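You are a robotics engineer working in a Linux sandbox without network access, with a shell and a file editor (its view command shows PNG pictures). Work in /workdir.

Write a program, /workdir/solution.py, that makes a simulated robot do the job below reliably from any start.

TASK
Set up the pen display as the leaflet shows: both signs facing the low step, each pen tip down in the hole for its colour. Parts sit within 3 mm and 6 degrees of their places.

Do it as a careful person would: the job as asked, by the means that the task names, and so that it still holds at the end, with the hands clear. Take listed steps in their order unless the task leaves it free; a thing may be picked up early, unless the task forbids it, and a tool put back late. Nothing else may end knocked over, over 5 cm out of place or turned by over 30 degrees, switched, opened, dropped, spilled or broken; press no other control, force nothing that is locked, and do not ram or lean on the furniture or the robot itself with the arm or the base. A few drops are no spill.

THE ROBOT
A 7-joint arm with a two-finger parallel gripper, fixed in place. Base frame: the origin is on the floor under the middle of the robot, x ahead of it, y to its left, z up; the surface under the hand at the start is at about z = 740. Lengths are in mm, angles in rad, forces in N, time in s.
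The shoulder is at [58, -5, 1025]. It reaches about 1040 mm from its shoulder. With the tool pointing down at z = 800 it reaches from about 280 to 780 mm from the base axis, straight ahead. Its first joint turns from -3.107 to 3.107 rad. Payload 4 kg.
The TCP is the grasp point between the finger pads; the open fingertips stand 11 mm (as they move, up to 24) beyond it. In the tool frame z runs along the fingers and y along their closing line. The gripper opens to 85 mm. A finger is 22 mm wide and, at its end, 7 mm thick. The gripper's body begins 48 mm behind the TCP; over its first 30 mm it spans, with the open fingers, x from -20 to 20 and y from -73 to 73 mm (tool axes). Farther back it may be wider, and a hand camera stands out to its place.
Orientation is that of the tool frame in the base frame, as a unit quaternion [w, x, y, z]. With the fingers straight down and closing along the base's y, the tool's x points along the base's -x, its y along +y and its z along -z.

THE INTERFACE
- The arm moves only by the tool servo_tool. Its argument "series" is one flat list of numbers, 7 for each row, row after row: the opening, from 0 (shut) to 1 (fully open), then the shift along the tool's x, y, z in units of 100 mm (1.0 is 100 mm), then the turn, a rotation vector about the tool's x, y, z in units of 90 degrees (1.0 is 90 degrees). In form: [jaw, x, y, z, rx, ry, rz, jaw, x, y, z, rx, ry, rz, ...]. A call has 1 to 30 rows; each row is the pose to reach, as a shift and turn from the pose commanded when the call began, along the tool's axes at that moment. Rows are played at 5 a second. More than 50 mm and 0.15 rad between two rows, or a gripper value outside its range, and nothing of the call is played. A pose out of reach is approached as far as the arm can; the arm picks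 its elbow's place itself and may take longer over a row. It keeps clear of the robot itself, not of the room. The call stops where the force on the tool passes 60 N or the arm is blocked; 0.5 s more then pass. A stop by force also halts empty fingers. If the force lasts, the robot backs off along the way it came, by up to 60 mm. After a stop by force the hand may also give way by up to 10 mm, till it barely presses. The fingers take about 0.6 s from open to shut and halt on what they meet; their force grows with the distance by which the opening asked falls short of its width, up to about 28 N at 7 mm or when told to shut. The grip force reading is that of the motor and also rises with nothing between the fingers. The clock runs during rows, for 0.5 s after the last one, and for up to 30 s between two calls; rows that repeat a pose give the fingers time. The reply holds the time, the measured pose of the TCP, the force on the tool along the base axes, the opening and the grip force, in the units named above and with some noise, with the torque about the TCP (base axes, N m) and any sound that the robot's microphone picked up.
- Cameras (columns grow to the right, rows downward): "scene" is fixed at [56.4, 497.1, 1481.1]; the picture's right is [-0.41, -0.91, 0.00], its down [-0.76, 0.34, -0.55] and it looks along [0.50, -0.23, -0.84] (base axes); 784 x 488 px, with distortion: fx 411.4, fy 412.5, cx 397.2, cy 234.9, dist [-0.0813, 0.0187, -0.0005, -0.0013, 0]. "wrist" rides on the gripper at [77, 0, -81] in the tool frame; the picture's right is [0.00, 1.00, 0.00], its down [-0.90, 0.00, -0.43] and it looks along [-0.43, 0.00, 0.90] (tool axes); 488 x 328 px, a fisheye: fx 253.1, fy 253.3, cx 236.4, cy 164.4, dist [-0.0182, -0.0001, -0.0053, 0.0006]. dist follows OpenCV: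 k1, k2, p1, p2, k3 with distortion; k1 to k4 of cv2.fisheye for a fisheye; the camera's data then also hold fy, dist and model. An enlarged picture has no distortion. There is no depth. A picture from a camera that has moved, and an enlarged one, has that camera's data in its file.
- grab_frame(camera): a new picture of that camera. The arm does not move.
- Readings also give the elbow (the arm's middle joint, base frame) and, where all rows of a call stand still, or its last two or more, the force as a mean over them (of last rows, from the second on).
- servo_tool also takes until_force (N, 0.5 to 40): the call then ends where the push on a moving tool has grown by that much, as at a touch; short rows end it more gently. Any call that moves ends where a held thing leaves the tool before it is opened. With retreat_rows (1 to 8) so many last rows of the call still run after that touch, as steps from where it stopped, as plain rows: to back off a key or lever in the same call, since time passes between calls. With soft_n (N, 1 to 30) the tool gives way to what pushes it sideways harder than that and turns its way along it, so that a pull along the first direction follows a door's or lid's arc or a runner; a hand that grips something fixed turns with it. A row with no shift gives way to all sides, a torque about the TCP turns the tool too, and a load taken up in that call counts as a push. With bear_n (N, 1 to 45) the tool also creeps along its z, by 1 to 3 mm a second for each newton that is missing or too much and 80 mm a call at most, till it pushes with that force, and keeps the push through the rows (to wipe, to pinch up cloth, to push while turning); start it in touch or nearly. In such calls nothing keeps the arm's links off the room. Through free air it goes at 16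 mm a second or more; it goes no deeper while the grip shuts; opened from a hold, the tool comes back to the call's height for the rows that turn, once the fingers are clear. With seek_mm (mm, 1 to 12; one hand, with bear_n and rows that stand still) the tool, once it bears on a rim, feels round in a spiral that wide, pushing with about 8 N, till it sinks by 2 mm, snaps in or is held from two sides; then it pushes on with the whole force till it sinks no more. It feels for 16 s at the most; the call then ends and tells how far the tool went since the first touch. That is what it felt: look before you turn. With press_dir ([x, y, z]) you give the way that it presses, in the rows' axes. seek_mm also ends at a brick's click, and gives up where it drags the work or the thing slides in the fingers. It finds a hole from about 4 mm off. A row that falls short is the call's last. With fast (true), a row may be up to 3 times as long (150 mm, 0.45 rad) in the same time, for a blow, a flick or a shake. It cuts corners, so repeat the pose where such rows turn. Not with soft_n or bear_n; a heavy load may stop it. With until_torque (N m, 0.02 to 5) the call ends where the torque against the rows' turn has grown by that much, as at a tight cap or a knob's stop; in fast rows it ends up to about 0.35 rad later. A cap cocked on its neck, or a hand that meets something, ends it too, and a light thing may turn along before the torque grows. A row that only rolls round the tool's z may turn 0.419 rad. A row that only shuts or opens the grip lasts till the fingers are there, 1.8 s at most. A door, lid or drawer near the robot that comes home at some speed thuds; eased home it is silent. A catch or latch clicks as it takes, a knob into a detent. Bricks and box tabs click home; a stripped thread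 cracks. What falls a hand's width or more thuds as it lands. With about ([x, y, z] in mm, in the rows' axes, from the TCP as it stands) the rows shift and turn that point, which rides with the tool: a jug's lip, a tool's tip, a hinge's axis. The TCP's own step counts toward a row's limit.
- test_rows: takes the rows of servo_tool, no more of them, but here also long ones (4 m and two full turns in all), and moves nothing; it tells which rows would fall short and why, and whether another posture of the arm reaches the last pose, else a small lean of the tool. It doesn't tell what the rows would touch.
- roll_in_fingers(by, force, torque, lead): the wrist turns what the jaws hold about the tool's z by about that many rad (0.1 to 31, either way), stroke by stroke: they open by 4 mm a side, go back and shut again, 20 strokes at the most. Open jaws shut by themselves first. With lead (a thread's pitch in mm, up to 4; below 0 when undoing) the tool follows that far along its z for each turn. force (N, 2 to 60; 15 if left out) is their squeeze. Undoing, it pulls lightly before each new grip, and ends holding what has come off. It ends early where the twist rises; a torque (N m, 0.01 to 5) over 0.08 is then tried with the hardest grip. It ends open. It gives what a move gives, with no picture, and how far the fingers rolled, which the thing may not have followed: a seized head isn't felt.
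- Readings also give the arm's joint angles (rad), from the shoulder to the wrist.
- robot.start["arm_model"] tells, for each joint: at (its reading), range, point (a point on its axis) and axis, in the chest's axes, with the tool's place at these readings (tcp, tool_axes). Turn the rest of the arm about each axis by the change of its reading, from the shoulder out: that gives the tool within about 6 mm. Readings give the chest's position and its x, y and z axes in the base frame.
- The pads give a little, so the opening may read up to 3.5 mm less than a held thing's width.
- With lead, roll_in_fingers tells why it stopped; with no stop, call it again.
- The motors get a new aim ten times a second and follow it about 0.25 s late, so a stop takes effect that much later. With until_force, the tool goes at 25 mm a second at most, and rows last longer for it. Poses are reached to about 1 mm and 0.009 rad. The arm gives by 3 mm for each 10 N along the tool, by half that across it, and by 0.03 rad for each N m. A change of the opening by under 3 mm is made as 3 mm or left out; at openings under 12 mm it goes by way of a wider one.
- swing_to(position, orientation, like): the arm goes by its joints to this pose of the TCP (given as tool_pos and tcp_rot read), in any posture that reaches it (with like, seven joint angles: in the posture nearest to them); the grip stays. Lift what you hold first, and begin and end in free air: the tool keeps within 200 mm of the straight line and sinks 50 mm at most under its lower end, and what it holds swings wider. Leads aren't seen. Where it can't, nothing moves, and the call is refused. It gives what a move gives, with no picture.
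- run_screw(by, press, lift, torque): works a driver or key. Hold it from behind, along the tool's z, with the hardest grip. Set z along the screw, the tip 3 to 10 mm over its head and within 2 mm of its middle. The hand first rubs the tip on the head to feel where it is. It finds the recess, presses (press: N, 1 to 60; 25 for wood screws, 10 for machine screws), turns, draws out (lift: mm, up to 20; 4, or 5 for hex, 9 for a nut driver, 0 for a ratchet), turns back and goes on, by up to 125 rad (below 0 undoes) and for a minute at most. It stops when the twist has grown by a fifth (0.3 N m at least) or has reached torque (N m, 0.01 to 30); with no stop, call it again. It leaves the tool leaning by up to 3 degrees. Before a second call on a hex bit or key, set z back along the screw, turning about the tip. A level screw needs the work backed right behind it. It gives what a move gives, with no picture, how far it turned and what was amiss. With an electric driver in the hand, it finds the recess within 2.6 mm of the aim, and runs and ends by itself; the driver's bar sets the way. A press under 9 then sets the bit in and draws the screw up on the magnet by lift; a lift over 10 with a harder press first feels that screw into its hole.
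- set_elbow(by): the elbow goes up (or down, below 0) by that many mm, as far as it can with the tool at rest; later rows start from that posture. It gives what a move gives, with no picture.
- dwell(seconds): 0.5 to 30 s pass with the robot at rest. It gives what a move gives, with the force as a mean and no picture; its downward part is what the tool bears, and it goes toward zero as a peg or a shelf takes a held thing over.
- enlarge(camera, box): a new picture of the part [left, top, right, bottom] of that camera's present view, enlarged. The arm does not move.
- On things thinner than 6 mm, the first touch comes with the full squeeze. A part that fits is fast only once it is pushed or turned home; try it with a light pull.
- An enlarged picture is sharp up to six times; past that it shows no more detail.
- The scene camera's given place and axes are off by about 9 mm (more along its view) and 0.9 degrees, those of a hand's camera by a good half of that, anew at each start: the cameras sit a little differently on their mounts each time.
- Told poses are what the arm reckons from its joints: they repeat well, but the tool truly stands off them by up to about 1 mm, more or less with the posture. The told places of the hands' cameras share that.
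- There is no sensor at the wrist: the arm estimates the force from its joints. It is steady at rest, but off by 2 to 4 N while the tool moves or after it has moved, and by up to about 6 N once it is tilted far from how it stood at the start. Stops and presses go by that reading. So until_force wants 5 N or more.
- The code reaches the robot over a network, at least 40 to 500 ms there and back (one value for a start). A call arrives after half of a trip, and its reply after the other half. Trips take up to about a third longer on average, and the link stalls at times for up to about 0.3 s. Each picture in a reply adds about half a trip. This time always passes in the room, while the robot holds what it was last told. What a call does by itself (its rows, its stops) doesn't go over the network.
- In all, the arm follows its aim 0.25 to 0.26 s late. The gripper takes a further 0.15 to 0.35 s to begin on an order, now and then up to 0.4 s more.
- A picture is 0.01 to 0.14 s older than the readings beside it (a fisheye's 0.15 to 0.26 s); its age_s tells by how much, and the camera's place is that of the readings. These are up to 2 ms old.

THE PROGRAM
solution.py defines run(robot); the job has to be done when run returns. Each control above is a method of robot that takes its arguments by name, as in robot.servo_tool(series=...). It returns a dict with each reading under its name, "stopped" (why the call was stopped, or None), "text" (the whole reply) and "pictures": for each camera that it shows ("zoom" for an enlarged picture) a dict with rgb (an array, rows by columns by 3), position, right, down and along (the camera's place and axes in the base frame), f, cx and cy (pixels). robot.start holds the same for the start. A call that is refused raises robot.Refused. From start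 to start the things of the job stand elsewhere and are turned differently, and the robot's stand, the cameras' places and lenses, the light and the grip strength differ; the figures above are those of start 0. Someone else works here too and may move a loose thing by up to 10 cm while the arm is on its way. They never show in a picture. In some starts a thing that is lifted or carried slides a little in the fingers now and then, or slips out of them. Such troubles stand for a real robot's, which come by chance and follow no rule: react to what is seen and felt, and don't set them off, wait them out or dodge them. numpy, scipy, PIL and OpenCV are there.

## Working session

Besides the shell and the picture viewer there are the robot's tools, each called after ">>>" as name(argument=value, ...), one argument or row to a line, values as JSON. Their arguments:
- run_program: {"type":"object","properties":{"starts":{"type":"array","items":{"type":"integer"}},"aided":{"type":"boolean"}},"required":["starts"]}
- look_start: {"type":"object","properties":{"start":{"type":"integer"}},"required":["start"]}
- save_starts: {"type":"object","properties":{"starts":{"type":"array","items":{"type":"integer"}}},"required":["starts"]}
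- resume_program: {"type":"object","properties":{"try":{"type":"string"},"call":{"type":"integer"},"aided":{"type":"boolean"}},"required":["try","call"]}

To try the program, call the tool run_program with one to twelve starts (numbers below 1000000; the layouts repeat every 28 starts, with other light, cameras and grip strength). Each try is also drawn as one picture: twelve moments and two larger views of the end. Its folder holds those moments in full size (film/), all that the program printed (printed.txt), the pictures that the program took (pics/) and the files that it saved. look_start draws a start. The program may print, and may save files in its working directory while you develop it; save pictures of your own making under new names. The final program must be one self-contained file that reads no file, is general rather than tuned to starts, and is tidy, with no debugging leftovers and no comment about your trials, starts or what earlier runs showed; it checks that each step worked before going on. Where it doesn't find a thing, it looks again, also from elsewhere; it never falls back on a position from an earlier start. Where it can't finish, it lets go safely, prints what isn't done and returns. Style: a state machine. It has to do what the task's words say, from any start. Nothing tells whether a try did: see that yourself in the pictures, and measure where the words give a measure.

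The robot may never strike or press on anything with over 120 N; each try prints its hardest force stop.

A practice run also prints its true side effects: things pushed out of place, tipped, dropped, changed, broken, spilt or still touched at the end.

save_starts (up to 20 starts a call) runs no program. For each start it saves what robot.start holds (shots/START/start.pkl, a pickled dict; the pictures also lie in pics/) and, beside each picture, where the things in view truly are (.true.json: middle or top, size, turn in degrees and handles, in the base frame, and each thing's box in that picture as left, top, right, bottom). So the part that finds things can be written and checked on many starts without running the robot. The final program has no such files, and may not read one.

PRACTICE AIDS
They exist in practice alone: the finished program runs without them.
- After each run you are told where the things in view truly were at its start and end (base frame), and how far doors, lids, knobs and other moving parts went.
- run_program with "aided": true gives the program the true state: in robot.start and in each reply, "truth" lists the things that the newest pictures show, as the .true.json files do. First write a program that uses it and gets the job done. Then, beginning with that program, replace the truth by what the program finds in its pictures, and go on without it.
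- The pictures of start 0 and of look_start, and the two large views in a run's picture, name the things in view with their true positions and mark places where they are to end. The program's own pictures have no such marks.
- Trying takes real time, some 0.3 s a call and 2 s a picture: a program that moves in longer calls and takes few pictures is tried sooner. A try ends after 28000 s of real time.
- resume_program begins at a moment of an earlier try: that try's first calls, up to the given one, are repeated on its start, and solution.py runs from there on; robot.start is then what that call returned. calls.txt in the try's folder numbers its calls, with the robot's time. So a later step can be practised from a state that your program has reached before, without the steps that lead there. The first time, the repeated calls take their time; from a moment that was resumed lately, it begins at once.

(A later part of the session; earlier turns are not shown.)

```bash
cd /workdir; cat dev/p2_vision.py
```

```text
# ---------------------------------------------------------------- vision

class View:
    """One picture with its lens. The camera stands at carrier @ mount."""

    def __init__(self, picture, carrier, mount, width=None):
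        self.lens = picture
        self.rgb = np.asarray(picture["rgb"], np.float32)
        self.carrier, self.mount, self.width = carrier, mount, width
        self.soft = cv2.GaussianBlur(self.rgb, (0, 0), 0.8)
        self.valid = np.ones(self.rgb.shape[:2], np.uint8)
        if picture.get("model") == "fisheye":
            self.valid = (cv2.blur(self.rgb.max(2), (3, 3)) > 8).astype(np.uint8)
        self.valid = cv2.erode(self.valid, np.ones((7, 7), np.uint8), borderValue=0)
        self.corner = 0.5 if "model" in picture else 0.0
        self.fields = {}

    @property
    def camera(self):
        return self.carrier @ self.mount

    def project(self, points):
        """Pixels of points given in the camera's frame."""
        lens, x, y, z = self.lens, points[..., 0], points[..., 1], points[..., 2]
        k = lens.get("dist", (0, 0, 0, 0))
        if lens.get("model") == "fisheye":
            r = np.hypot(x, y) + 1e-9
            t = np.minimum(np.arctan2(r, z), 1.4)
            t2 = t * t
            gain = t * (1 + t2 * (k[0] + t2 * (k[1] + t2 * (k[2] + t2 * k[3])))) / r
            x, y = x * gain, y * gain
        else:
            z = np.maximum(z, 1.0)
            x, y = x / z, y / z
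            r2 = np.minimum(x * x + y * y, 3.0)
            gain = 1 + r2 * (k[0] + r2 * k[1])
            x, y = (x * gain + 2 * k[2] * x * y + k[3] * (r2 + 2 * x * x),
                    y * gain + 2 * k[3] * x * y + k[2] * (r2 + 2 * y * y))
        return np.stack([lens["cx"] + lens["f"] * x, lens["cy"] + lens.get("fy", lens["f"]) * y], -1) - self.corner

    def pixels(self, points):
        return self.project(apply(inv(self.camera), points))

    def inside(self, pixels):
        h, w = self.valid.shape
        return self.valid[np.clip(pixels[..., 1], 0, h - 1).astype(int), np.clip(pixels[..., 0], 0, w - 1).astype(int)] > 0

    def field(self, blur):
        if blur not in self.fields:
            self.fields[blur] = cv2.GaussianBlur(edge_field(self.soft) * self.valid[..., None], (0, 0), blur)
        return self.fields[blur]

    def unhidden(self, points, others):
        """Which points are in the picture, with neither the hand nor one of the other solids in front."""
        free = self.inside(self.pixels(points))
        eye = self.camera[:3, 3]
        if self.width is not None:
            others = list(others) + [(hand_boxes(self.width)[:-2], self.carrier, 1.0)]
        for boxes, T, margin in others:
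            back = inv(T)
            free[free] = ~ray_hits(apply(back, eye), apply(back, points[free]), boxes, margin)
        return free

    def top_down(self, z, centre, half, step):
        """The picture laid onto a level plane, and the points of that plane."""
        ticks = np.arange(-half, half + step / 2, step)
        x, y = np.meshgrid(centre[0] + ticks, centre[1] + ticks)
        points = np.stack([x, y, np.full_like(x, z)], -1)
        return lookup(self.soft, self.pixels(points)), points


def lookup(image, pixels):
    """Interpolated values of an image at an array of pixels."""
    flat_pixels = pixels.reshape(-1, 2).astype(np.float32)
    count = len(flat_pixels)
    padded = np.zeros((-(-max(count, 1) // 1024) * 1024, 2), np.float32)
    padded[:count] = flat_pixels
    values = cv2.remap(image, padded.reshape(-1, 1024, 2), None, cv2.INTER_LINEAR, borderMode=cv2.BORDER_REPLICATE)
    return values.reshape(len(padded), -1)[:count].reshape(pixels.shape[:-1] + image.shape[2:])


def edge_field(image, floor=3.5):
    """Edge direction as a doubled angle; its length nears 1 on any clear edge."""
    gx = cv2.Sobel(image, cv2.CV_32F, 1, 0, scale=0.125)
    gy = cv2.Sobel(image, cv2.CV_32F, 0, 1, scale=0.125)
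    xx, yy, xy = (gx * gx).sum(2), (gy * gy).sum(2), (gx * gy).sum(2)
    energy = xx + yy + 1e-6
    size = np.sqrt(energy)
    crest = size / (cv2.dilate(size, np.ones((5, 5), np.uint8)) + 1e-6)
    return np.stack([xx - yy, 2 * xy], -1) * (crest ** 2 / (energy + floor ** 2))[..., None]


def ray_hits(eye, points, boxes, margin):
    """Which rays from eye to the points pass through one of the boxes, grown by margin."""
    rays = points - eye
    rays = np.where(np.abs(rays) < 1e-9, 1e-9, rays)[:, None]
    a, b = (boxes[:, 0] - margin - eye) / rays, (boxes[:, 1] + margin - eye) / rays
    enter, leave = np.minimum(a, b).max(2), np.maximum(a, b).min(2)
    return ((enter < leave) & (enter < 1) & (leave > 0)).any(1)


def visible_edges(shape, T, view, others):
    """The shape's edge points, with their directions, that the view should show."""
    eye = apply(inv(T), view.camera[:3, 3])
    points, tangents = shape.outline(eye)
    keep = np.linalg.norm(np.cross(unit(points - eye), tangents), axis=1) > 0.2
    if not shape.sections:
        keep &= ~ray_hits(eye, points, shape.boxes, -0.02)
    keep[keep] = view.unhidden(apply(T, points[keep]), others)
    return points[keep], tangents[keep]


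def normals_in(view, to_camera, points, tangents):
    at = view.project(apply(to_camera, points))
    along = unit(view.project(apply(to_camera, points + 0.2 * tangents)) - at)
    return at, np.stack([-along[:, 1], along[:, 0]], -1)


def find_edges(view, at, normals, reach):
    """For each point, the distance along its normal to the likeliest edge within reach, and a weight for it."""
    steps = np.arange(-reach - 1.5, reach + 1.51, 0.5)
    along = np.stack([normals[:, 1], -normals[:, 0]], -1)
    line = at[:, None] + steps[None, :, None] * normals[:, None]
    profile = sum(lookup(view.soft, line + k * along[:, None]) for k in (-1.2, 0, 1.2)) / 3
    slope = np.linalg.norm(profile[:, 2:] - profile[:, :-2], axis=2)
    before, here, after = slope[:, :-2], slope[:, 1:-1], slope[:, 2:]
    places = steps[2:-2]
    merit = np.where((here >= before) & (here > after) & (here > 2.0), np.sqrt(here), 0) * np.exp(-(places / reach) ** 2)
    rows, best = np.arange(len(at)), merit.argmax(1)
    before, here, after = before[rows, best], here[rows, best], after[rows, best]
    offset = places[best] + 0.25 * (before - after) / np.minimum(before - 2 * here + after, -1e-6)
    found = merit[rows, best] > 0
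    return np.where(found, offset, 0), np.where(found, here ** 2 / (here ** 2 + 25), 0)


def edge_terms(shape, T, view, others, reach):
    """Edge distances in one view, their weights, and how they change with a twist of the shape."""
    points, tangents = visible_edges(shape, T, view, others)
    to_camera = inv(view.camera) @ T
    at, normals = normals_in(view, to_camera, points, tangents)
    offsets, weights = find_edges(view, at, normals, reach)
    gradient = np.stack([((view.project(apply(to_camera, points + 0.01 * axis)) - at) * normals).sum(1) / 0.01
                         for axis in np.eye(3)], -1)
    return offsets, weights, np.hstack([gradient, np.cross(points, gradient)]), points


class Fit:
    """A fitted pose, the share of the expected edge points that were found, and their number."""

    def __init__(self, T, share, count):
        self.T, self.share, self.count = T, share, count

    def good(self, share=0.5, count=30):
        return self.share >= share and self.count >= count


def doubt(shifts, turns, pivot=(0, 0, 0)):
    """Maps unit errors to twists of a shape that may shift by so much and turn by so much about the pivot."""
    spread = np.diag(np.r_[np.ones(3) * shifts, np.ones(3) * turns])
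    spread[:3, 3:] = np.cross(np.asarray(pivot, float), spread[3:, 3:]).T
    return spread


def refine(shape, T, views, others, spread, reaches=(4, 3, 2, 1.5, 1.5), prior=None):
    """Pulls the pose onto the edges. spread is the doubt about the prior pose."""
    prior = T if prior is None else prior
    stiffness = 4.0 * np.linalg.inv(spread @ spread.T)
    offsets = weights = np.zeros(0)
    for reach in reaches:
        terms = [edge_terms(shape, T, view, others, reach) for view in views]
        offsets, weights, slopes = (np.concatenate([t[k] for t in terms]) for k in range(3))
        step, drift = np.zeros(6), twist(inv(prior) @ T)
        for scale in (reach, reach / 2, reach / 3, reach / 3):
            w = weights / (1 + ((offsets - slopes @ step) / scale) ** 2) ** 2
            step = np.linalg.solve((slopes.T * w) @ slopes + stiffness, (slopes.T * w) @ offsets - stiffness @ drift)
        offsets = offsets - slopes @ step
        T = T @ untwist(step)
    found = (np.abs(offsets) < 0.9) & (weights > 0.2)
    return Fit(T, found.mean() if len(found) else 0.0, int(found.sum()))


def edge_scores(shape, T, twists, view, others, blur):
    """How well the picture's edges agree with the shape at each of these twists from T."""
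    points, tangents = visible_edges(shape, T, view, others)
    if len(points) < 8:
        return np.zeros(len(twists))
    stride = 1 + len(points) // 220
    points, tangents = points[::stride], tangents[::stride]
    to_camera = inv(view.camera) @ T
    turns = (to_camera[:3, :3] @ Rotation.from_rotvec(twists[:, 3:]).as_matrix()).transpose(0, 2, 1)
    moved = points @ turns + apply(to_camera, twists[:, :3])[:, None]
    at = view.project(moved)
    along = unit(view.project(moved + 0.2 * tangents @ turns) - at)
    field = lookup(view.field(blur), at)
    tx, ty = along[..., 0], along[..., 1]
    return (field[..., 0] * (ty * ty - tx * tx) - field[..., 1] * 2 * tx * ty).mean(1)


def hunt(shape, T, views, others, spread, tries=1500):
    """The best fit among poses scattered round T by spread."""
    rng = np.random.default_rng(0)
    cloud = rng.normal(size=(tries, 6)) @ spread.T * rng.uniform(0.2, 1.3, (tries, 1))
    for blur, scatter in ((3.0, 0.25), (1.8, 0.1), (1.0, 0.0)):
        score = sum(edge_scores(shape, T, cloud, view, others, blur) for view in views)
        leaders = cloud[np.argsort(-score)[:25]]
        cloud = np.vstack([leaders, np.repeat(leaders, 20, 0) + rng.normal(size=(500, 6)) @ spread.T * scatter])
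    starts = [np.zeros(6), leaders[0], leaders[8]]
    fits = [refine(shape, T @ untwist(d), views, others, spread, prior=T) for d in starts]
    return max(fits, key=lambda fit: fit.share * np.sqrt(fit.count))


def sweep(shape, T, view, others, half, yaws, keep=4):
    """Likely poses of a shape that lies like T, anywhere within half of T and turned by one of the yaws."""
    step = float(np.clip(np.linalg.norm(view.camera[:3, 3] - T[:3, 3]) / view.lens["f"], 1.0 + half / 300, 3.0))
    points, tangents = apply(T, shape.points) - T[:3, 3], shape.tangents @ T[:3, :3].T
    levels, counts = np.unique(np.round(points[np.abs(tangents[:, 2]) < 0.1, 2] + 0.01), return_counts=True)
    level = levels[np.argmax(counts + 0.01 * levels)]
    chosen = (np.abs(points[:, 2] - level) < 0.6) & (np.abs(tangents[:, 2]) < 0.1)
    points, angles = points[chosen, :2], np.arctan2(tangents[chosen, 1], tangents[chosen, 0]) + np.pi / 2
    radius = int(np.linalg.norm(points, axis=1).max() / step) + 2
    image, plane = view.top_down(T[2, 3] + level, T[:2, 3], half + radius * step, step)
    seen = view.unhidden(plane.reshape(-1, 3), others).reshape(plane.shape[:2])
    field = cv2.GaussianBlur(edge_field(image) * seen[..., None], (0, 0), 1.2).astype(np.float32)
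    best, best_yaw = None, None
    for yaw in yaws:
        c, s = np.cos(yaw), np.sin(yaw)
        cells = np.round(points @ np.array([[c, s], [-s, c]]) / step).astype(int) + radius
        stencil = np.zeros((2 * radius + 1, 2 * radius + 1, 2), np.float32)
        np.add.at(stencil, (cells[:, 1], cells[:, 0]),
                  np.stack([np.cos(2 * (angles + yaw)), np.sin(2 * (angles + yaw))], -1))
        score = cv2.matchTemplate(field, stencil, cv2.TM_CCORR)
        if best is None:
            best, best_yaw = score, np.full(score.shape, yaw)
        best_yaw[score > best] = yaw
        best = np.maximum(best, score)
    poses = []
    for _ in range(keep):
        row, column = np.unravel_index(best.argmax(), best.shape)
        found = flat(0, 0, 0, best_yaw[row, column]) @ T
        found[:3, 3] = [*plane[row + radius, column + radius, :2], T[2, 3]]
        poses.append(found)
        cv2.circle(best, (int(column), int(row)), int(12 / step), -1e9, -1)
    return poses
```

```bash
cd /workdir; cat dev/p3_arm.py dev/p4_world.py dev/p5_look.py
```

```text
# ---------------------------------------------------------------- arm and cameras

class Trouble(Exception):
    """A step did not work out."""


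def reading_pose(reply):
    w, x, y, z = reply["tcp_rot"]
    return pose(reply["tool_pos"], Rotation.from_quat([x, y, z, w]).as_rotvec())


def camera_pose(picture):
    axes = np.array([picture["right"], picture["down"], picture["along"]], float).T
    return pose(picture["position"], Rotation.from_matrix(axes).as_rotvec())


class Arm:
    """Moves the tool to poses in the base frame. aim is where the tool would stand if nothing pushed it."""

    def __init__(self, robot):
        self.robot = robot
        self.jaw = 1.0
        self.note(robot.start)
        self.aim = self.pose
        model = robot.start["arm_model"]
        shoulder, elbow, wrist = (np.array(model["point"][k], float) for k in (1, 3, 5))
        self.shoulder = np.array([*model["point"][0][:2], shoulder[2]]) + robot.start["chest position"]
        self.wrist = np.array([0, 0, -np.linalg.norm(wrist - model["tcp"])])
        self.span = np.linalg.norm(elbow - shoulder) + np.linalg.norm(wrist - elbow) - 10

    def note(self, reply):
        self.reply = reply
        self.pose = reading_pose(reply)
        self.width = float(reply["grip_width"])
        self.force = np.array(reply["force"], float)
        self.joints = np.array(reply["joint angles"], float)

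    def series(self, poses):
        back, rows = inv(self.aim), []
        for T in poses:
            d = twist(back @ T)
            rows += [self.jaw, *d[:3] / 100, *d[3:] / (np.pi / 2)]
        return [float(v) for v in rows]

    def play(self, poses, touching=False, **options):
        """Runs through the poses. Tells whether the last one was reached without a stop."""
        for k in range(0, len(poses), 20):
            part = poses[k:k + 20]
            self.note(self.robot.servo_tool(series=self.series(part), **options))
            stopped = bool(self.reply["stopped"])
            unfinished = k + 20 < len(poses)
            self.aim = part[-1] if (touching or unfinished) and not stopped else self.pose
            if stopped:
                return False
        return True

    def line(self, goal, step=25.0, start=None):
        start = self.aim if start is None else start
        turn = Rotation.from_matrix(goal[:3, :3] @ start[:3, :3].T).as_rotvec()
        way = goal[:3, 3] - start[:3, 3]
        n = int(max(1, np.ceil(np.linalg.norm(way) / step), np.ceil(np.linalg.norm(turn) / 0.135)))
        return [shift(*way * k / n) @ turn_about(start[:3, 3], turn * k / n) @ start for k in range(1, n + 1)]

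    def move(self, goal, step=25.0, **options):
        return self.play(self.line(goal, step) + [goal], **options)

    def open_to(self, width):
        self.jaw = float(np.clip(width / 85, 0, 1))
        self.play([self.aim] * 3, touching=True)

    def roll_at(self, goal):
        """The wrist's roll at the goal, with the camera facing away from the robot as zero."""
        return wrap(yaw_of(goal) - np.arctan2(goal[1, 3], goal[0, 3]))

    def stretch(self, T):
        """By how much the tool at T would be beyond easy reach; below zero if it is within."""
        return np.linalg.norm(apply(T, self.wrist) - self.shoulder) - self.span

    def headroom(self, T):
        """How far the tool can rise from T."""
        way = apply(T, self.wrist) - self.shoulder
        return np.sqrt(max(self.span ** 2 - way[0] ** 2 - way[1] ** 2, 0)) - way[2]

    def crossing(self, goal, pull=0.0):
        """Poses on the way to the goal, drawn toward the robot by pull, with the wrist kept in its range."""
        start = self.aim
        sweep_angle = wrap(np.arctan2(goal[1, 3], goal[0, 3]) - np.arctan2(start[1, 3], start[0, 3]))
        roll = self.joints[6] + wrap(self.roll_at(start) - self.joints[6])
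        slack = np.clip(self.joints[6] - roll, -0.3, 0.3)
        spin = wrap(self.roll_at(goal) + slack) - slack - roll + sweep_angle
        if abs(spin) > 5.5 and abs(roll + wrap(spin) - sweep_angle) < np.pi + 0.15:
            spin = wrap(spin)
        tilt = twist(inv(flat(0, 0, 0, spin) @ start) @ goal)[3:]
        way = goal[:3, 3] - start[:3, 3]
        n = int(max(2, np.ceil((np.linalg.norm(way) + 3 * pull) / 30), np.ceil((abs(spin) + np.linalg.norm(tilt)) / 0.13)))
        poses = []
        for s in np.arange(n + 1) / n:
            T = flat(0, 0, 0, spin * s) @ start @ pose(turn=tilt * s)
            T[:3, 3] = start[:3, 3] + way * s
            out = T[:2, 3] - self.shoulder[:2]
            radius = np.linalg.norm(out)
            least = min(300, *(np.linalg.norm(E[:2, 3] - self.shoulder[:2]) for E in (start, goal)))
            T[:2, 3] = self.shoulder[:2] + out / radius * max(radius - pull * np.sin(np.pi * s), least)
            poses.append(T)
        return poses

    def through(self, poses, step=30.0):
        """The poses with so many between them that no row is too long."""
        rows, last = [], self.aim
        for T in poses:
            rows += self.line(T, step, last)
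            last = T
        return rows


class Eyes:
    """Takes pictures and keeps the hand camera's true place on the hand."""

    def __init__(self, robot, arm):
        self.robot, self.arm = robot, arm
        first = robot.start["pictures"]["wrist"]
        self.told_mount = inv(arm.pose) @ camera_pose(first)
        self.mount = self.told_mount
        self.lens = self.hand_view(first)

    def hand_view(self, picture):
        return View(picture, camera_pose(picture) @ inv(self.told_mount), self.mount, self.arm.width)

    def wide(self):
        return self.hand_view(self.robot.grab_frame(camera="wrist")["pictures"]["wrist"])

    def scene(self):
        picture = self.robot.grab_frame(camera="scene")["pictures"]["scene"]
        return View(picture, np.eye(4), camera_pose(picture))

    def close(self, points, margin=8):
        """An enlarged picture of the hand camera that holds these points."""
        pixels = self.lens.project(apply(inv(self.arm.pose @ self.mount), points))
        size = np.array(self.lens.valid.shape[::-1], float)
        low, high = np.clip(pixels.min(0) - margin, 0, size), np.clip(pixels.max(0) + margin, 0, size)
        half = np.clip((high - low) / 2, 40, 150)
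        middle = np.clip((low + high) / 2, half, size - half)
        box = [float(v) for v in (*(middle - half), *(middle + half))]
        return self.hand_view(self.robot.enlarge(camera="wrist", box=box)["pictures"]["zoom"])


def calibrate(views, poses, mount):
    """The hand camera's mount and the base's pose that agree best with all views of the base.

    poses holds the base as fitted to each view alone."""
    readings = []
    for view, T in zip(views, poses):
        offsets, weights, _, points = edge_terms(BASE, T, view, [], 1.5)
        at, normals = normals_in(view, inv(view.camera) @ T, *visible_edges(BASE, T, view, []))
        readings.append((view, points, at + offsets[:, None] * normals, normals, weights))
    start = flat(*np.mean([T[:2, 3] for T in poses], 0), TABLE_Z + 24, yaw_of(poses[0]))
    weights = np.concatenate([r[4] for r in readings])
    spread = np.array([5, 5, 5, 0.012, 0.012, 0.012, 20, 20, 0.15, 1e-4, 1e-4, 0.1])

    def misses(x):
        base, eye = start @ untwist(x[6:]), mount @ untwist(x[:6])
        return np.concatenate([((view.project(apply(inv(view.carrier @ eye) @ base, points)) - seen) * normals).sum(1)
                               for view, points, seen, normals, _ in readings])

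    x = np.zeros(12)
    for scale in (100, 10, 3, 1.5, 1, 1, 1):
        miss = misses(x)
        slopes = np.stack([(misses(x + 1e-5 * axis) - miss) / 1e-5 for axis in np.eye(12)], -1)
        w = 0.1 * weights / (1 + (miss / scale) ** 2)
        x -= np.linalg.solve((slopes.T * w) @ slopes + np.diag(spread ** -2.0), (slopes.T * w) @ miss + x / spread ** 2)
    return mount @ untwist(x[:6]), start @ untwist(x[6:]), float(np.percentile(np.abs(misses(x)[weights > 0.2]), 85))


# ---------------------------------------------------------------- the things on the table

class Thing:
    """Something with a shape. Its pose is local, in the frame of the holder that it rests on, if it has one."""

    def __init__(self, name, shape, holder=None, local=None):
        self.name, self.shape, self.holder, self.local = name, shape, holder, local

    @property
    def known(self):
        return self.local is not None and (self.holder is None or self.holder.known)

    @property
    def T(self):
        return self.local if self.holder is None else self.holder.T @ self.local

    def set(self, T):
        self.local = T if self.holder is None else inv(self.holder.T) @ T

    def rest_on(self, holder, T):
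        self.holder = holder
        self.set(T)


class Part(Thing):
    """A piece of the display. seat is its place on the base."""

    def __init__(self, name, kind, holder, local, seat):
        super().__init__(name, kind.shape, holder, local)
        self.kind, self.seat = kind, seat
        self.done = False
        self.tries = 0


class Kind:
    """How a sort of part is handled.

    grasps are tool poses in the part's frame, best first; width is the part's size between the fingers and
    opening the gap for taking it; sink is how far it goes down from first touch to its seat; spins are the
    turns about its upright axis that leave it looking the same."""

    def __init__(self, shape, grasps, width, opening, sink, spins=(0.0,)):
        self.shape, self.grasps, self.width, self.opening = shape, grasps, width, opening
        self.sink, self.spins = sink, spins
        self.points = np.vstack([box_points(box) for box in shape.boxes])


def both_ends(x, z, lean=0.0):
    """A grasp across a long part with the camera toward either end."""
    return [flat(0, 0, 0, yaw) @ hand_down((x, 0, z), 0, lean) for yaw in (0, np.pi)]


def sign_grasps(z):
    return (both_ends(10, z) + both_ends(25, z, 0.2) + both_ends(35, z - 2, 0.4) + both_ends(45, z - 3, 0.55))


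SIDES = Kind(SIDE, [hand_down((0, -22, 50), -np.pi / 2), hand_down((0, 6, 70), -np.pi / 2, 0.35),
                    hand_down((0, -22, 66), -np.pi / 2)], 6, 22, 14)
RISERS = Kind(RISER, both_ends(-8, 42), 36, 52, 6, (0, np.pi))
RAILS = Kind(RAIL, both_ends(-6, 19), 36, 46, 12, (0, np.pi))
PRICES = Kind(PRICE, sign_grasps(41), 4, 20, 22)
HEADERS = Kind(HEADER, sign_grasps(52), 4, 20, 24)
PENS = Kind(PEN, [hand_down((0, 0, 125), yaw) for yaw in np.arange(4) * np.pi / 2], 11, 26, 8, np.arange(4) * np.pi / 2)

SIDE_SLOTS = [(0, 55, 0), (-75, 55, 0)]
RAIL_RESTS = [(0, -109, 8), (0, -52, 8)]
PRICE_SLOT, HEADER_SLOT = (0, 40, -8), (0, 105, -8)
PEN_SOCKETS = [(x, y, 0) for y in (-100, -40) for x in (-60, 0, 60)]
PARTS_KIT = joined([(PARTS_BOARD, (0, 0, 0))] + [(SIDE, at) for at in SIDE_SLOTS] + [(RAIL, at) for at in RAIL_RESTS])
PEN_KIT = joined([(PEN_BOARD, (0, 0, 0)), (PRICE, PRICE_SLOT), (HEADER, HEADER_SLOT)])

# The leaflet's pens, back row first, with their hue in degrees and their seats.
PEN_SEATS = {"green": (135, (-40, 24, 24)), "blue": (215, (0, 24, 24)), "purple": (270, (40, 24, 24)),
             "red": (355, (-40, -22, -8)), "gold": (42, (0, -22, -8)), "pink": (328, (40, -22, -8))}


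class World:
    """What is known of the table's things."""

    def __init__(self):
        self.base = Thing("base", BASE)
        self.parts_board = Thing("parts board", PARTS_BOARD)
        self.pen_board = Thing("pen board", PEN_BOARD)
        self.hand = Thing("hand", None, local=np.eye(4))
        self.holders = [self.base, self.parts_board, self.pen_board]
        self.riser = Part("riser", RISERS, self.parts_board, None, shift(0, 24, -6))
        self.pens = [Part(f"{colour} pen", PENS, self.pen_board, shift(*socket), shift(*seat))
                     for (colour, (_, seat)), socket in zip(PEN_SEATS.items(), PEN_SOCKETS)]
        self.parts = [Part("left side", SIDES, self.parts_board, shift(*SIDE_SLOTS[0]), shift(-75, 0, 0)),
                      Part("right side", SIDES, self.parts_board, shift(*SIDE_SLOTS[1]), shift(75, 0, 0)),
                      self.riser,
                      Part("low rail", RAILS, self.parts_board, shift(*RAIL_RESTS[0]), shift(0, -22, 48)),
                      Part("high rail", RAILS, self.parts_board, shift(*RAIL_RESTS[1]), shift(0, 24, 80)),
                      Part("price sign", PRICES, self.pen_board, shift(*PRICE_SLOT), shift(0, -54, 4)),
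                      Part("header sign", HEADERS, self.pen_board, shift(*HEADER_SLOT), shift(0, 57, 166)),
                      *self.pens]

    def standing(self, *left_out):
        return [t for t in self.holders + self.parts if t.known and t not in left_out and t.holder is not self.hand]

    def solids(self, *left_out):
        """What may hide edges in a picture."""
        things = [t for t in self.holders + self.parts if t.known and t not in left_out]
        return [(t.shape.boxes, t.T, -0.3 if t in self.holders else 2.2 if t.shape is PEN else 0.6) for t in things]

    def gap(self, points, *left_out):
        """The least distance of the points from the table and the things on it; below zero inside of one."""
        least = points[:, 2].min() - TABLE_Z
        for thing in self.standing(*left_out):
            local = apply(inv(thing.T), points)
            local = local[((local > thing.shape.low - 30) & (local < thing.shape.high + 30)).all(1)]
            if len(local):
                boxes = thing.shape.boxes
                outside = np.maximum(boxes[:, 0] - local[:, None], local[:, None] - boxes[:, 1]).max(2)
                least = min(least, outside.min())
        return least

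    def lift_needed(self, points, margin=20.0):
        """How far the points must rise to pass over everything."""
        lift = TABLE_Z + 25 - points[:, 2].min()
        for thing in self.standing():
            level = flat(*thing.T[:3, 3], yaw_of(thing.T))
            local = apply(inv(level), points)
            corners = apply(inv(level) @ thing.T, thing.shape.corners()).reshape(-1, 8, 3)
            for low, high in zip(corners.min(1), corners.max(1)):
                over = ((local[:, :2] > low[:2] - margin) & (local[:, :2] < high[:2] + margin)).all(1)
                if over.any():
                    lift = max(lift, high[2] + 14 - local[over, 2].min())
        return lift


# ---------------------------------------------------------------- finding things

ROUGH = doubt([5, 5, 8], [0.015, 0.015, 0.05])
ON_TABLE = doubt([3, 3, 0.7], [0.003, 0.003, 0.02])


def levelled(T, z):
    return flat(T[0, 3], T[1, 3], z, yaw_of(T))


def best_fit(fits):
    return max(fits, key=lambda fit: fit.share ** 2 * np.sqrt(fit.count), default=Fit(np.eye(4), 0.0, 0))


def search_table(outline, shape, z, views, centre, half, spread=ROUGH, others=(), yaws=None):
    """Looks for a shape that stands level at height z. The outline, which looks the same both ways round, leads."""
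    turns = np.arange(0, np.pi, 0.05) if yaws is None else yaws
    flips = (0, np.pi) if yaws is None else (0,)
    return best_fit([refine(shape, T @ flat(0, 0, 0, flip), [view], others, spread)
                     for view in views for T in sweep(outline, flat(*centre[:2], z, 0), view, others, half, turns, 6)
                     for flip in flips])


def hue_saturation_value(rgb):
    hsv = cv2.cvtColor(np.asarray(rgb, np.float32).reshape(-1, 1, 3) / 255, cv2.COLOR_RGB2HSV)
    return np.moveaxis(hsv.reshape(np.shape(rgb)), -1, 0)


def hue_gap(a, b):
    return np.abs((a - b + 180) % 360 - 180)
```

```bash
cd /workdir; cat dev/x_run.py; cat dev/off.py; cat runs/010_start5/printed.txt
```

```text
import pickle, time
np.set_printoptions(precision=3,suppress=True,linewidth=170)
def run(robot):
    A=Arm(robot); E=Eyes(robot,A); W=World(); t0=time.time()
    def travel(goal,held=None):
        pts=hand_points(A.width)[::3]
        if held: pts=np.vstack([pts,apply(held.local,held.kind.points)])
        path=A.crossing(goal)
        H=max(max(T[2,3]+W.lift_needed(apply(T,pts)) for T in path),path[0][2,3],path[-1][2,3])
        ok=A.play(A.through([shift(0,0,H-T[2,3])@T for T in path]+[goal])+[goal]*2); W.hand.local=A.pose
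        print('travel',round(H),ok,A.reply['stopped'],twist(inv(goal)@A.pose),A.joints,A.reply['t'])
    f=search_table(BASE,BASE,764,[E.lens],(400,250),500); B=levelled(f.T,764); az=np.arctan2(B[1,3],B[0,3])
    A.move(shift(0,0,1080-A.pose[2,3])@A.pose)
    Z=[];G=[];V=[]
    for k,(z,y) in enumerate(((1080,2.1),(1080,0),(1080,-2.1),(920,-2.1),(920,0),(920,2.1))):
        travel(hand_down([B[0,3],B[1,3],z],az+y))
        if z>1000: V.append(E.wide())
        v=E.close(apply(B,BASE.corners())); f2=hunt(BASE,B,[v],[],ROUGH); Z.append(v); G.append(f2.T)
    E.mount,B,res=calibrate(Z,G,E.mount); W.base.local=B; print(twist(B),res)
    for v in V: v.mount=E.mount
    for b,kit in ((W.parts_board,PARTS_KIT),(W.pen_board,PEN_KIT)):
        f=search_table(PARTS_BOARD,kit,758,V,B[:2,3],500,ON_TABLE); f=refine(kit,f.T,V,[],ON_TABLE); b.local=levelled(f.T,758); print(twist(f.T),f.share,f.count)
    p=W.parts[0]; g=SIDES.grasps[0]
    A.open_to(22)
    travel(shift(0,0,60)@p.T@g)
    v=E.close(apply(p.T,SIDE.corners()[:64])); f=hunt(SIDE,p.T,[v],W.solids(p),doubt([1.5,1.5,.5],[.003,.01,.01])); print('side',twist(inv(p.T)@f.T),f.share,f.count); p.set(f.T)
    A.move(shift(0,0,30)@p.T@g); A.move(p.T@g,until_force=10); A.open_to(0); print(A.width,A.force)
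    W.hand.local=A.pose; p.rest_on(W.hand,p.T)
    A.move(shift(0,0,25)@A.aim,step=8)
    seat=lambda:W.base.T@p.seat
    travel(shift(0,0,20)@seat()@inv(p.local),p)
    def measure():
        v=E.close(apply(seat(),[[-50,-66,0],[50,-66,0],[0,46,110],[0,-66,46]])); W.hand.local=v.carrier
        f=hunt(SIDE,p.T,[v],[],doubt([.6,2,2],[.03,.005,.005],g[:3,3])); print('held',twist(inv(p.T)@f.T),f.share,f.count); p.set(f.T)
        f=hunt(BASE,levelled(W.base.T,764),[v],W.solids(W.base),ON_TABLE); print('base',twist(inv(W.base.T)@f.T),f.share,f.count); W.base.set(f.T)
    def st(tag):
        print('   ',tag,twist(inv(seat())@A.pose@p.local),seat()[:3,:3].T@A.force,str(A.reply['stopped'])[:40],A.reply['t'])
    at=lambda x,y,z:seat()@shift(x,y,z)@inv(p.local)
    for x,y in ((0,0),(0,0),(.5,0),(-.5,0),(0,.5),(0,-.5),(1,0),(-1,0),(0,1),(0,-1),(1.5,1.5)):
        measure(); print('TRY',x,y)
        A.move(at(x,y,16)); st('hover')
        A.play(A.line(at(x,y,10.5),1.5)+[at(x,y,10.5)]*2,touching=True); st('press')
        if twist(inv(seat())@A.pose@p.local)[2]>12:
            A.play([A.aim]*3,bear_n=10,seek_mm=3); st('seek'); print(A.reply['text'].split('chest axes')[1][50:], A.reply['stopped'],[k for k in A.reply if k not in robot.start])
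        A.move(shift(0,0,784-(A.pose@p.local)[2,3])@A.aim,step=5)
    A.move(at(0,0,20))
    pickle.dump(dict(mount=E.mount,B=W.base.T,local=p.local),open('log.pkl','wb')); print('real',time.time()-t0)
# offline helpers
import sys, json, pickle, glob, os, time
sys.path.insert(0,'/workdir/dev')
src=''.join(open(f).read() for f in sorted(glob.glob('/workdir/dev/p[0-9]_*.py')))
exec(compile(src,'core','exec'))
np.set_printoptions(precision=3,suppress=True,linewidth=170)
def told(p):
    T=np.eye(4); T[:3,:3]=Rotation.from_matrix(np.array([p['right'],p['down'],p['along']]).T).as_matrix(); T[:3,3]=p['position']; return T
s_,c_=0.4308,0.9024
M0=np.eye(4); M0[:3,:3]=Rotation.from_matrix(np.array([[0,1,0],[-c_,0,-s_],[-s_,0,c_]]).T).as_matrix(); M0[:3,3]=[77.2,0,-81.4]
def loadpic(f):
    p=json.load(open(f[:-4]+'.json')); p['rgb']=cv2.imread(f)[:,:,::-1].copy(); return p
def wview(p,mount=None,width=85):
    if isinstance(p,str): p=loadpic(p)
    return View(p,told(p)@inv(M0),M0.copy() if mount is None else mount,width)
def sview(p):
    if isinstance(p,str): p=loadpic(p)
    return View(p,np.eye(4),told(p))
def draw(view,items,others=(),sc=2):
    im=cv2.resize(view.rgb.astype(np.uint8),None,fx=sc,fy=sc,interpolation=cv2.INTER_CUBIC)
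    for shape,T in items:
        o,w,_,pts=edge_terms(shape,T,view,others,1.5)
        u=view.pixels(apply(T,pts))
        for (x,y),ok in zip(u,(abs(o)<0.9)&(w>0.2)):
            cv2.circle(im,(int(((x+.5)*sc-.5)*16),int(((y+.5)*sc-.5)*16)),14,(0,255,0) if ok else (255,0,0),-1,cv2.LINE_AA,4)
    return im
def save(ims,nc=3,f='/workdir/dev/a.png'):
    H=max(i.shape[0] for i in ims); W=max(i.shape[1] for i in ims); nr=(len(ims)+nc-1)//nc
    M=np.zeros((H*nr,W*nc,3),np.uint8)
    for k,i in enumerate(ims):
        r,c=divmod(k,nc); M[r*H:r*H+i.shape[0],c*W:c*W+i.shape[1]]=i
    cv2.imwrite(f,M[:,:,::-1])
def truth(i):
    T={}
    for c in ('scene','wrist'):
        for t in json.load(open(f'/workdir/shots/{i}/pics/000_{c}.true.json'))['things']: T[(t['name'],tuple(t['centre']))]=t
    return list(T.values())
travel 1080 True None [-0.34   0.454  0.6    0.004 -0.002 -0.001] [ 0.639  0.588 -0.675  1.056  0.358  1.606  1.766] 5.9
travel 1080 True None [-0.231  0.202 -0.3    0.006  0.001  0.002] [ 0.848  0.515 -0.216  1.075  0.099  1.56  -0.159] 13.0
travel 1080 True None [-0.11  -0.262 -0.2    0.003  0.    -0.004] [ 1.087  0.503  0.222  1.086 -0.105  1.56  -2.108] 20.2
travel 1080 True None [-0.291  0.524  0.5   -0.     0.003  0.006] [ 1.093  0.6    0.204  1.449 -0.126  1.105 -2.093] 25.2
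travel 920 True None [ 0.087  0.587  0.1   -0.    -0.004  0.   ] [ 0.777  0.628 -0.321  1.429  0.208  1.119 -0.253] 31.9
travel 920 True None [-0.305  0.043 -0.2   -0.006 -0.002 -0.003] [ 0.511  0.75  -0.836  1.429  0.572  1.208  1.573] 38.6
[358.875 425.259 764.002   0.     -0.      1.543] 0.3480315439405815
[104.108 576.488 757.336   0.001  -0.001  -0.709] 0.8534009294465569 2020
[527.022 202.442 757.704  -0.      0.001  -0.783] 0.8393051031487514 1546
travel 920 True None [-0.021  0.536 -0.1   -0.003  0.005  0.003] [ 1.084  1.042 -0.949  1.098  0.798  1.353  2.082] 56.8
side [-0.058  0.361 -0.013  0.     0.002 -0.001] 0.9455782312925171 139
5.9 [ 0.6  0.5 -0.1]
travel 843 True None [-0.106 -0.143 -0.083 -0.002  0.001 -0.004] [ 0.824  0.634 -0.005  1.712 -0.002  0.796 -0.845] 74.3
held [ 0.466  0.276  0.184  0.004 -0.002  0.002] 0.875 84
base [-0.227  0.227  0.116  0.     0.     0.   ] 0.9459459459459459 105
TRY 0 0
    hover [ 0.228 -0.11  16.014  0.002 -0.002 -0.003] [-0.356 -1.61  -1.   ] None 76.4
    press [-0.063 -0.621 10.74  -0.006 -0.002 -0.003] [ 0.687 -3.182 -2.1  ] None 78.5
held [ 0.057 -0.027  0.063 -0.    -0.001  0.001] 0.7916666666666666 76
base [ 0.12  -0.075 -0.055  0.    -0.     0.   ] 0.9369369369369369 104
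TRY 0 0
    hover [ 0.279 -0.448 16.345  0.002 -0.001 -0.002] [ 0.697  0.119 -0.   ] None 81.9
    press [ 0.144 -0.55   9.928 -0.008  0.001  0.004] [-0.592 -0.316  0.7  ] None 84.0
held [-0.069 -0.056  0.202  0.002 -0.     0.   ] 0.8125 78
base [-0.36  -0.079 -0.04  -0.     0.    -0.   ] 0.9454545454545454 104
TRY 0.5 0
    hover [ 0.258 -0.271 16.023  0.003 -0.002 -0.002] [-1.185 -0.533 -1.1  ] None 87.7
    press [ 0.564 -0.662 10.751 -0.005  0.    -0.002] [ 0.172 -2.596 -0.9  ] None 89.8
held [-0.002  0.179 -0.137  0.001 -0.002  0.001] 0.865979381443299 84
base [ 0.214 -0.052 -0.057  0.    -0.     0.   ] 0.963963963963964 107
TRY -0.5 0
    hover [-1.05  -0.238 15.977 -0.    -0.001 -0.001] [ 0.127 -0.997 -0.7  ] None 93.2
    press [-0.154 -0.215 10.491 -0.004 -0.001 -0.001] [-1.18  -0.732  0.   ] None 95.2
held [-0.033 -0.124  0.111 -0.001 -0.001  0.001] 0.8585858585858586 85
base [-0.341  0.105  0.067 -0.     0.     0.   ] 0.9369369369369369 104
TRY 0 0.5
    hover [ 0.122  0.777 16.848  0.001  0.006 -0.001] [-0.186 -0.505 -0.   ] None 98.6
    press [ 0.171  0.075 12.936  0.005 -0.006  0.007] [-0.187 -0.506  5.4  ] None 100.9
    seek [ 0.466 -3.623  5.049  0.019 -0.01   0.003] [-1.002  0.073  0.7  ] stopped in row 3: it sank and bears agai 104.9
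0]]
stopped in row 3: it sank and bears again, or is held from two sides; the commanded pose is now the measured one stopped in row 3: it sank and bears again, or is held from two sides; the commanded pose is now the measured one ['mean force', "joints allow a turn about the tool's z of", 'the tool went since the first touch', 'stopped in row 3']
held [-0.017  0.283 -0.224  0.003  0.     0.   ] 0.6666666666666666 66
base [ 0.457  0.001 -0.15   0.    -0.    -0.   ] 0.9345794392523364 100
TRY 0 -0.5
    hover [ 0.656 -0.227 15.093  0.004 -0.004  0.006] [ 0.111 -0.397 -0.6  ] None 108.5
    press [-0.006 -1.245 10.662 -0.002  0.006 -0.004] [ 1.202 -0.067 -0.3  ] None 110.5
held [-0.011  0.393 -0.42   0.006 -0.     0.   ] 0.696969696969697 69
base [-0.246 -0.014  0.179  0.     0.    -0.   ] 0.967741935483871 120
TRY 1 0
    hover [ 0.617 -0.35  16.174 -0.    -0.    -0.004] [ 0.722 -0.781 -0.9  ] None 113.9
    press [ 0.419  0.254 10.018  0.001  0.006  0.004] [-2.993 -0.282 -0.7  ] None 116.0
held [-0.025  0.647 -0.237  0.01  -0.     0.   ] 0.6464646464646465 64
base [ 0.091 -0.243 -0.114 -0.     0.     0.   ] 0.9166666666666666 99
TRY -1 0
    hover [-1.501  0.281 17.027 -0.001  0.002 -0.003] [-0.062 -1.402 -1.4  ] None 119.4
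    press [-0.332  0.207  9.43  -0.001 -0.008 -0.001] [ 2.953 -1.92  -0.7  ] None 121.6
held [-0.006  0.374 -0.248  0.006 -0.001  0.001] 0.69 69
base [-0.045  0.2    0.023 -0.     0.    -0.   ] 0.9459459459459459 105
TRY 0 1
    hover [-0.239  1.775 15.609  0.003 -0.003 -0.   ] [-0.383 -0.611 -1.1  ] None 125.2
    press [-0.133  1.187 10.653  0.005  0.005 -0.001] [-0.678 -0.819 -0.9  ] None 127.3
held [ 0.061  0.242  0.075  0.006 -0.001  0.   ] 0.81 81
base [ 0.102  0.035 -0.001  0.     0.     0.   ] 0.9459459459459459 105
TRY 0 -1
    hover [ 0.056 -2.224 15.68  -0.008  0.001 -0.002] [ 0.111 -0.397 -1.2  ] None 130.7
    press [-0.454 -0.419 10.855 -0.    -0.002  0.01 ] [ 0.114 -0.497 -0.4  ] None 132.7
held [-0.036  0.501 -0.254  0.009 -0.     0.   ] 0.7619047619047619 80
base [-0.176  0.144  0.144 -0.     0.    -0.   ] 0.9357798165137615 102
TRY 1.5 1.5
    hover [ 1.961  1.885 15.751  0.009 -0.003 -0.   ] [-0.283 -0.608 -0.6  ] None 136.1
    press [ 1.455  1.553 11.428 -0.001  0.001 -0.   ] [-0.989 -0.427  0.2  ] None 138.1
real 228.81933975219727
```

```bash
cd /workdir; ls runs/010_start5 runs/010_start5/film runs/010_start5/pics | head -120; cat runs/010_start5/calls.txt | head -40
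```

```text
runs/010_start5:
calls.txt
film
film.png
log.pkl
pics
printed.txt
solution.py

runs/010_start5/film:
00_0s.png
01_12s.png
02_25s.png
03_38s.png
04_59s.png
05_70s.png
06_82s.png
07_93s.png
08_105s.png
09_117s.png
10_133s.png
11_141s.png

runs/010_start5/pics:
000_scene.json
000_scene.png
000_wrist.json
000_wrist.png
004_wrist.json
004_wrist.png
005_zoom.json
005_zoom.png
009_wrist.json
009_wrist.png
010_zoom.json
010_zoom.png
014_wrist.json
014_wrist.png
015_zoom.json
015_zoom.png
018_zoom.json
018_zoom.png
022_zoom.json
022_zoom.png
026_zoom.json
026_zoom.png
030_zoom.json
030_zoom.png
040_zoom.json
040_zoom.png
045_zoom.json
045_zoom.png
050_zoom.json
050_zoom.png
055_zoom.json
055_zoom.png
060_zoom.json
060_zoom.png
067_zoom.json
067_zoom.png
072_zoom.json
072_zoom.png
077_zoom.json
077_zoom.png
081_zoom.json
081_zoom.png
086_zoom.json
086_zoom.png
091_zoom.json
091_zoom.png
1 2.5 s servo_tool
2 5.9 s servo_tool
3 6.2 s grab_frame
4 6.7 s enlarge
5 12.0 s servo_tool
6 13.0 s servo_tool
7 13.4 s grab_frame
8 13.9 s enlarge
9 19.1 s servo_tool
10 20.2 s servo_tool
11 20.5 s grab_frame
12 21.1 s enlarge
13 25.2 s servo_tool
14 25.7 s enlarge
15 30.9 s servo_tool
16 31.9 s servo_tool
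17 32.3 s enlarge
18 37.5 s servo_tool
19 38.6 s servo_tool
20 38.9 s enlarge
21 52.9 s servo_tool
22 56.8 s servo_tool
23 57.2 s enlarge
24 59.0 s servo_tool
25 61.2 s servo_tool
26 63.2 s servo_tool
27 65.1 s servo_tool
28 70.3 s servo_tool
29 74.3 s servo_tool
30 74.7 s enlarge
31 76.4 s servo_tool
32 78.5 s servo_tool
33 79.9 s servo_tool
34 80.2 s enlarge
35 81.9 s servo_tool
36 84.0 s servo_tool
37 85.6 s servo_tool
38 86.0 s enlarge
39 87.7 s servo_tool
40 89.8 s servo_tool
```

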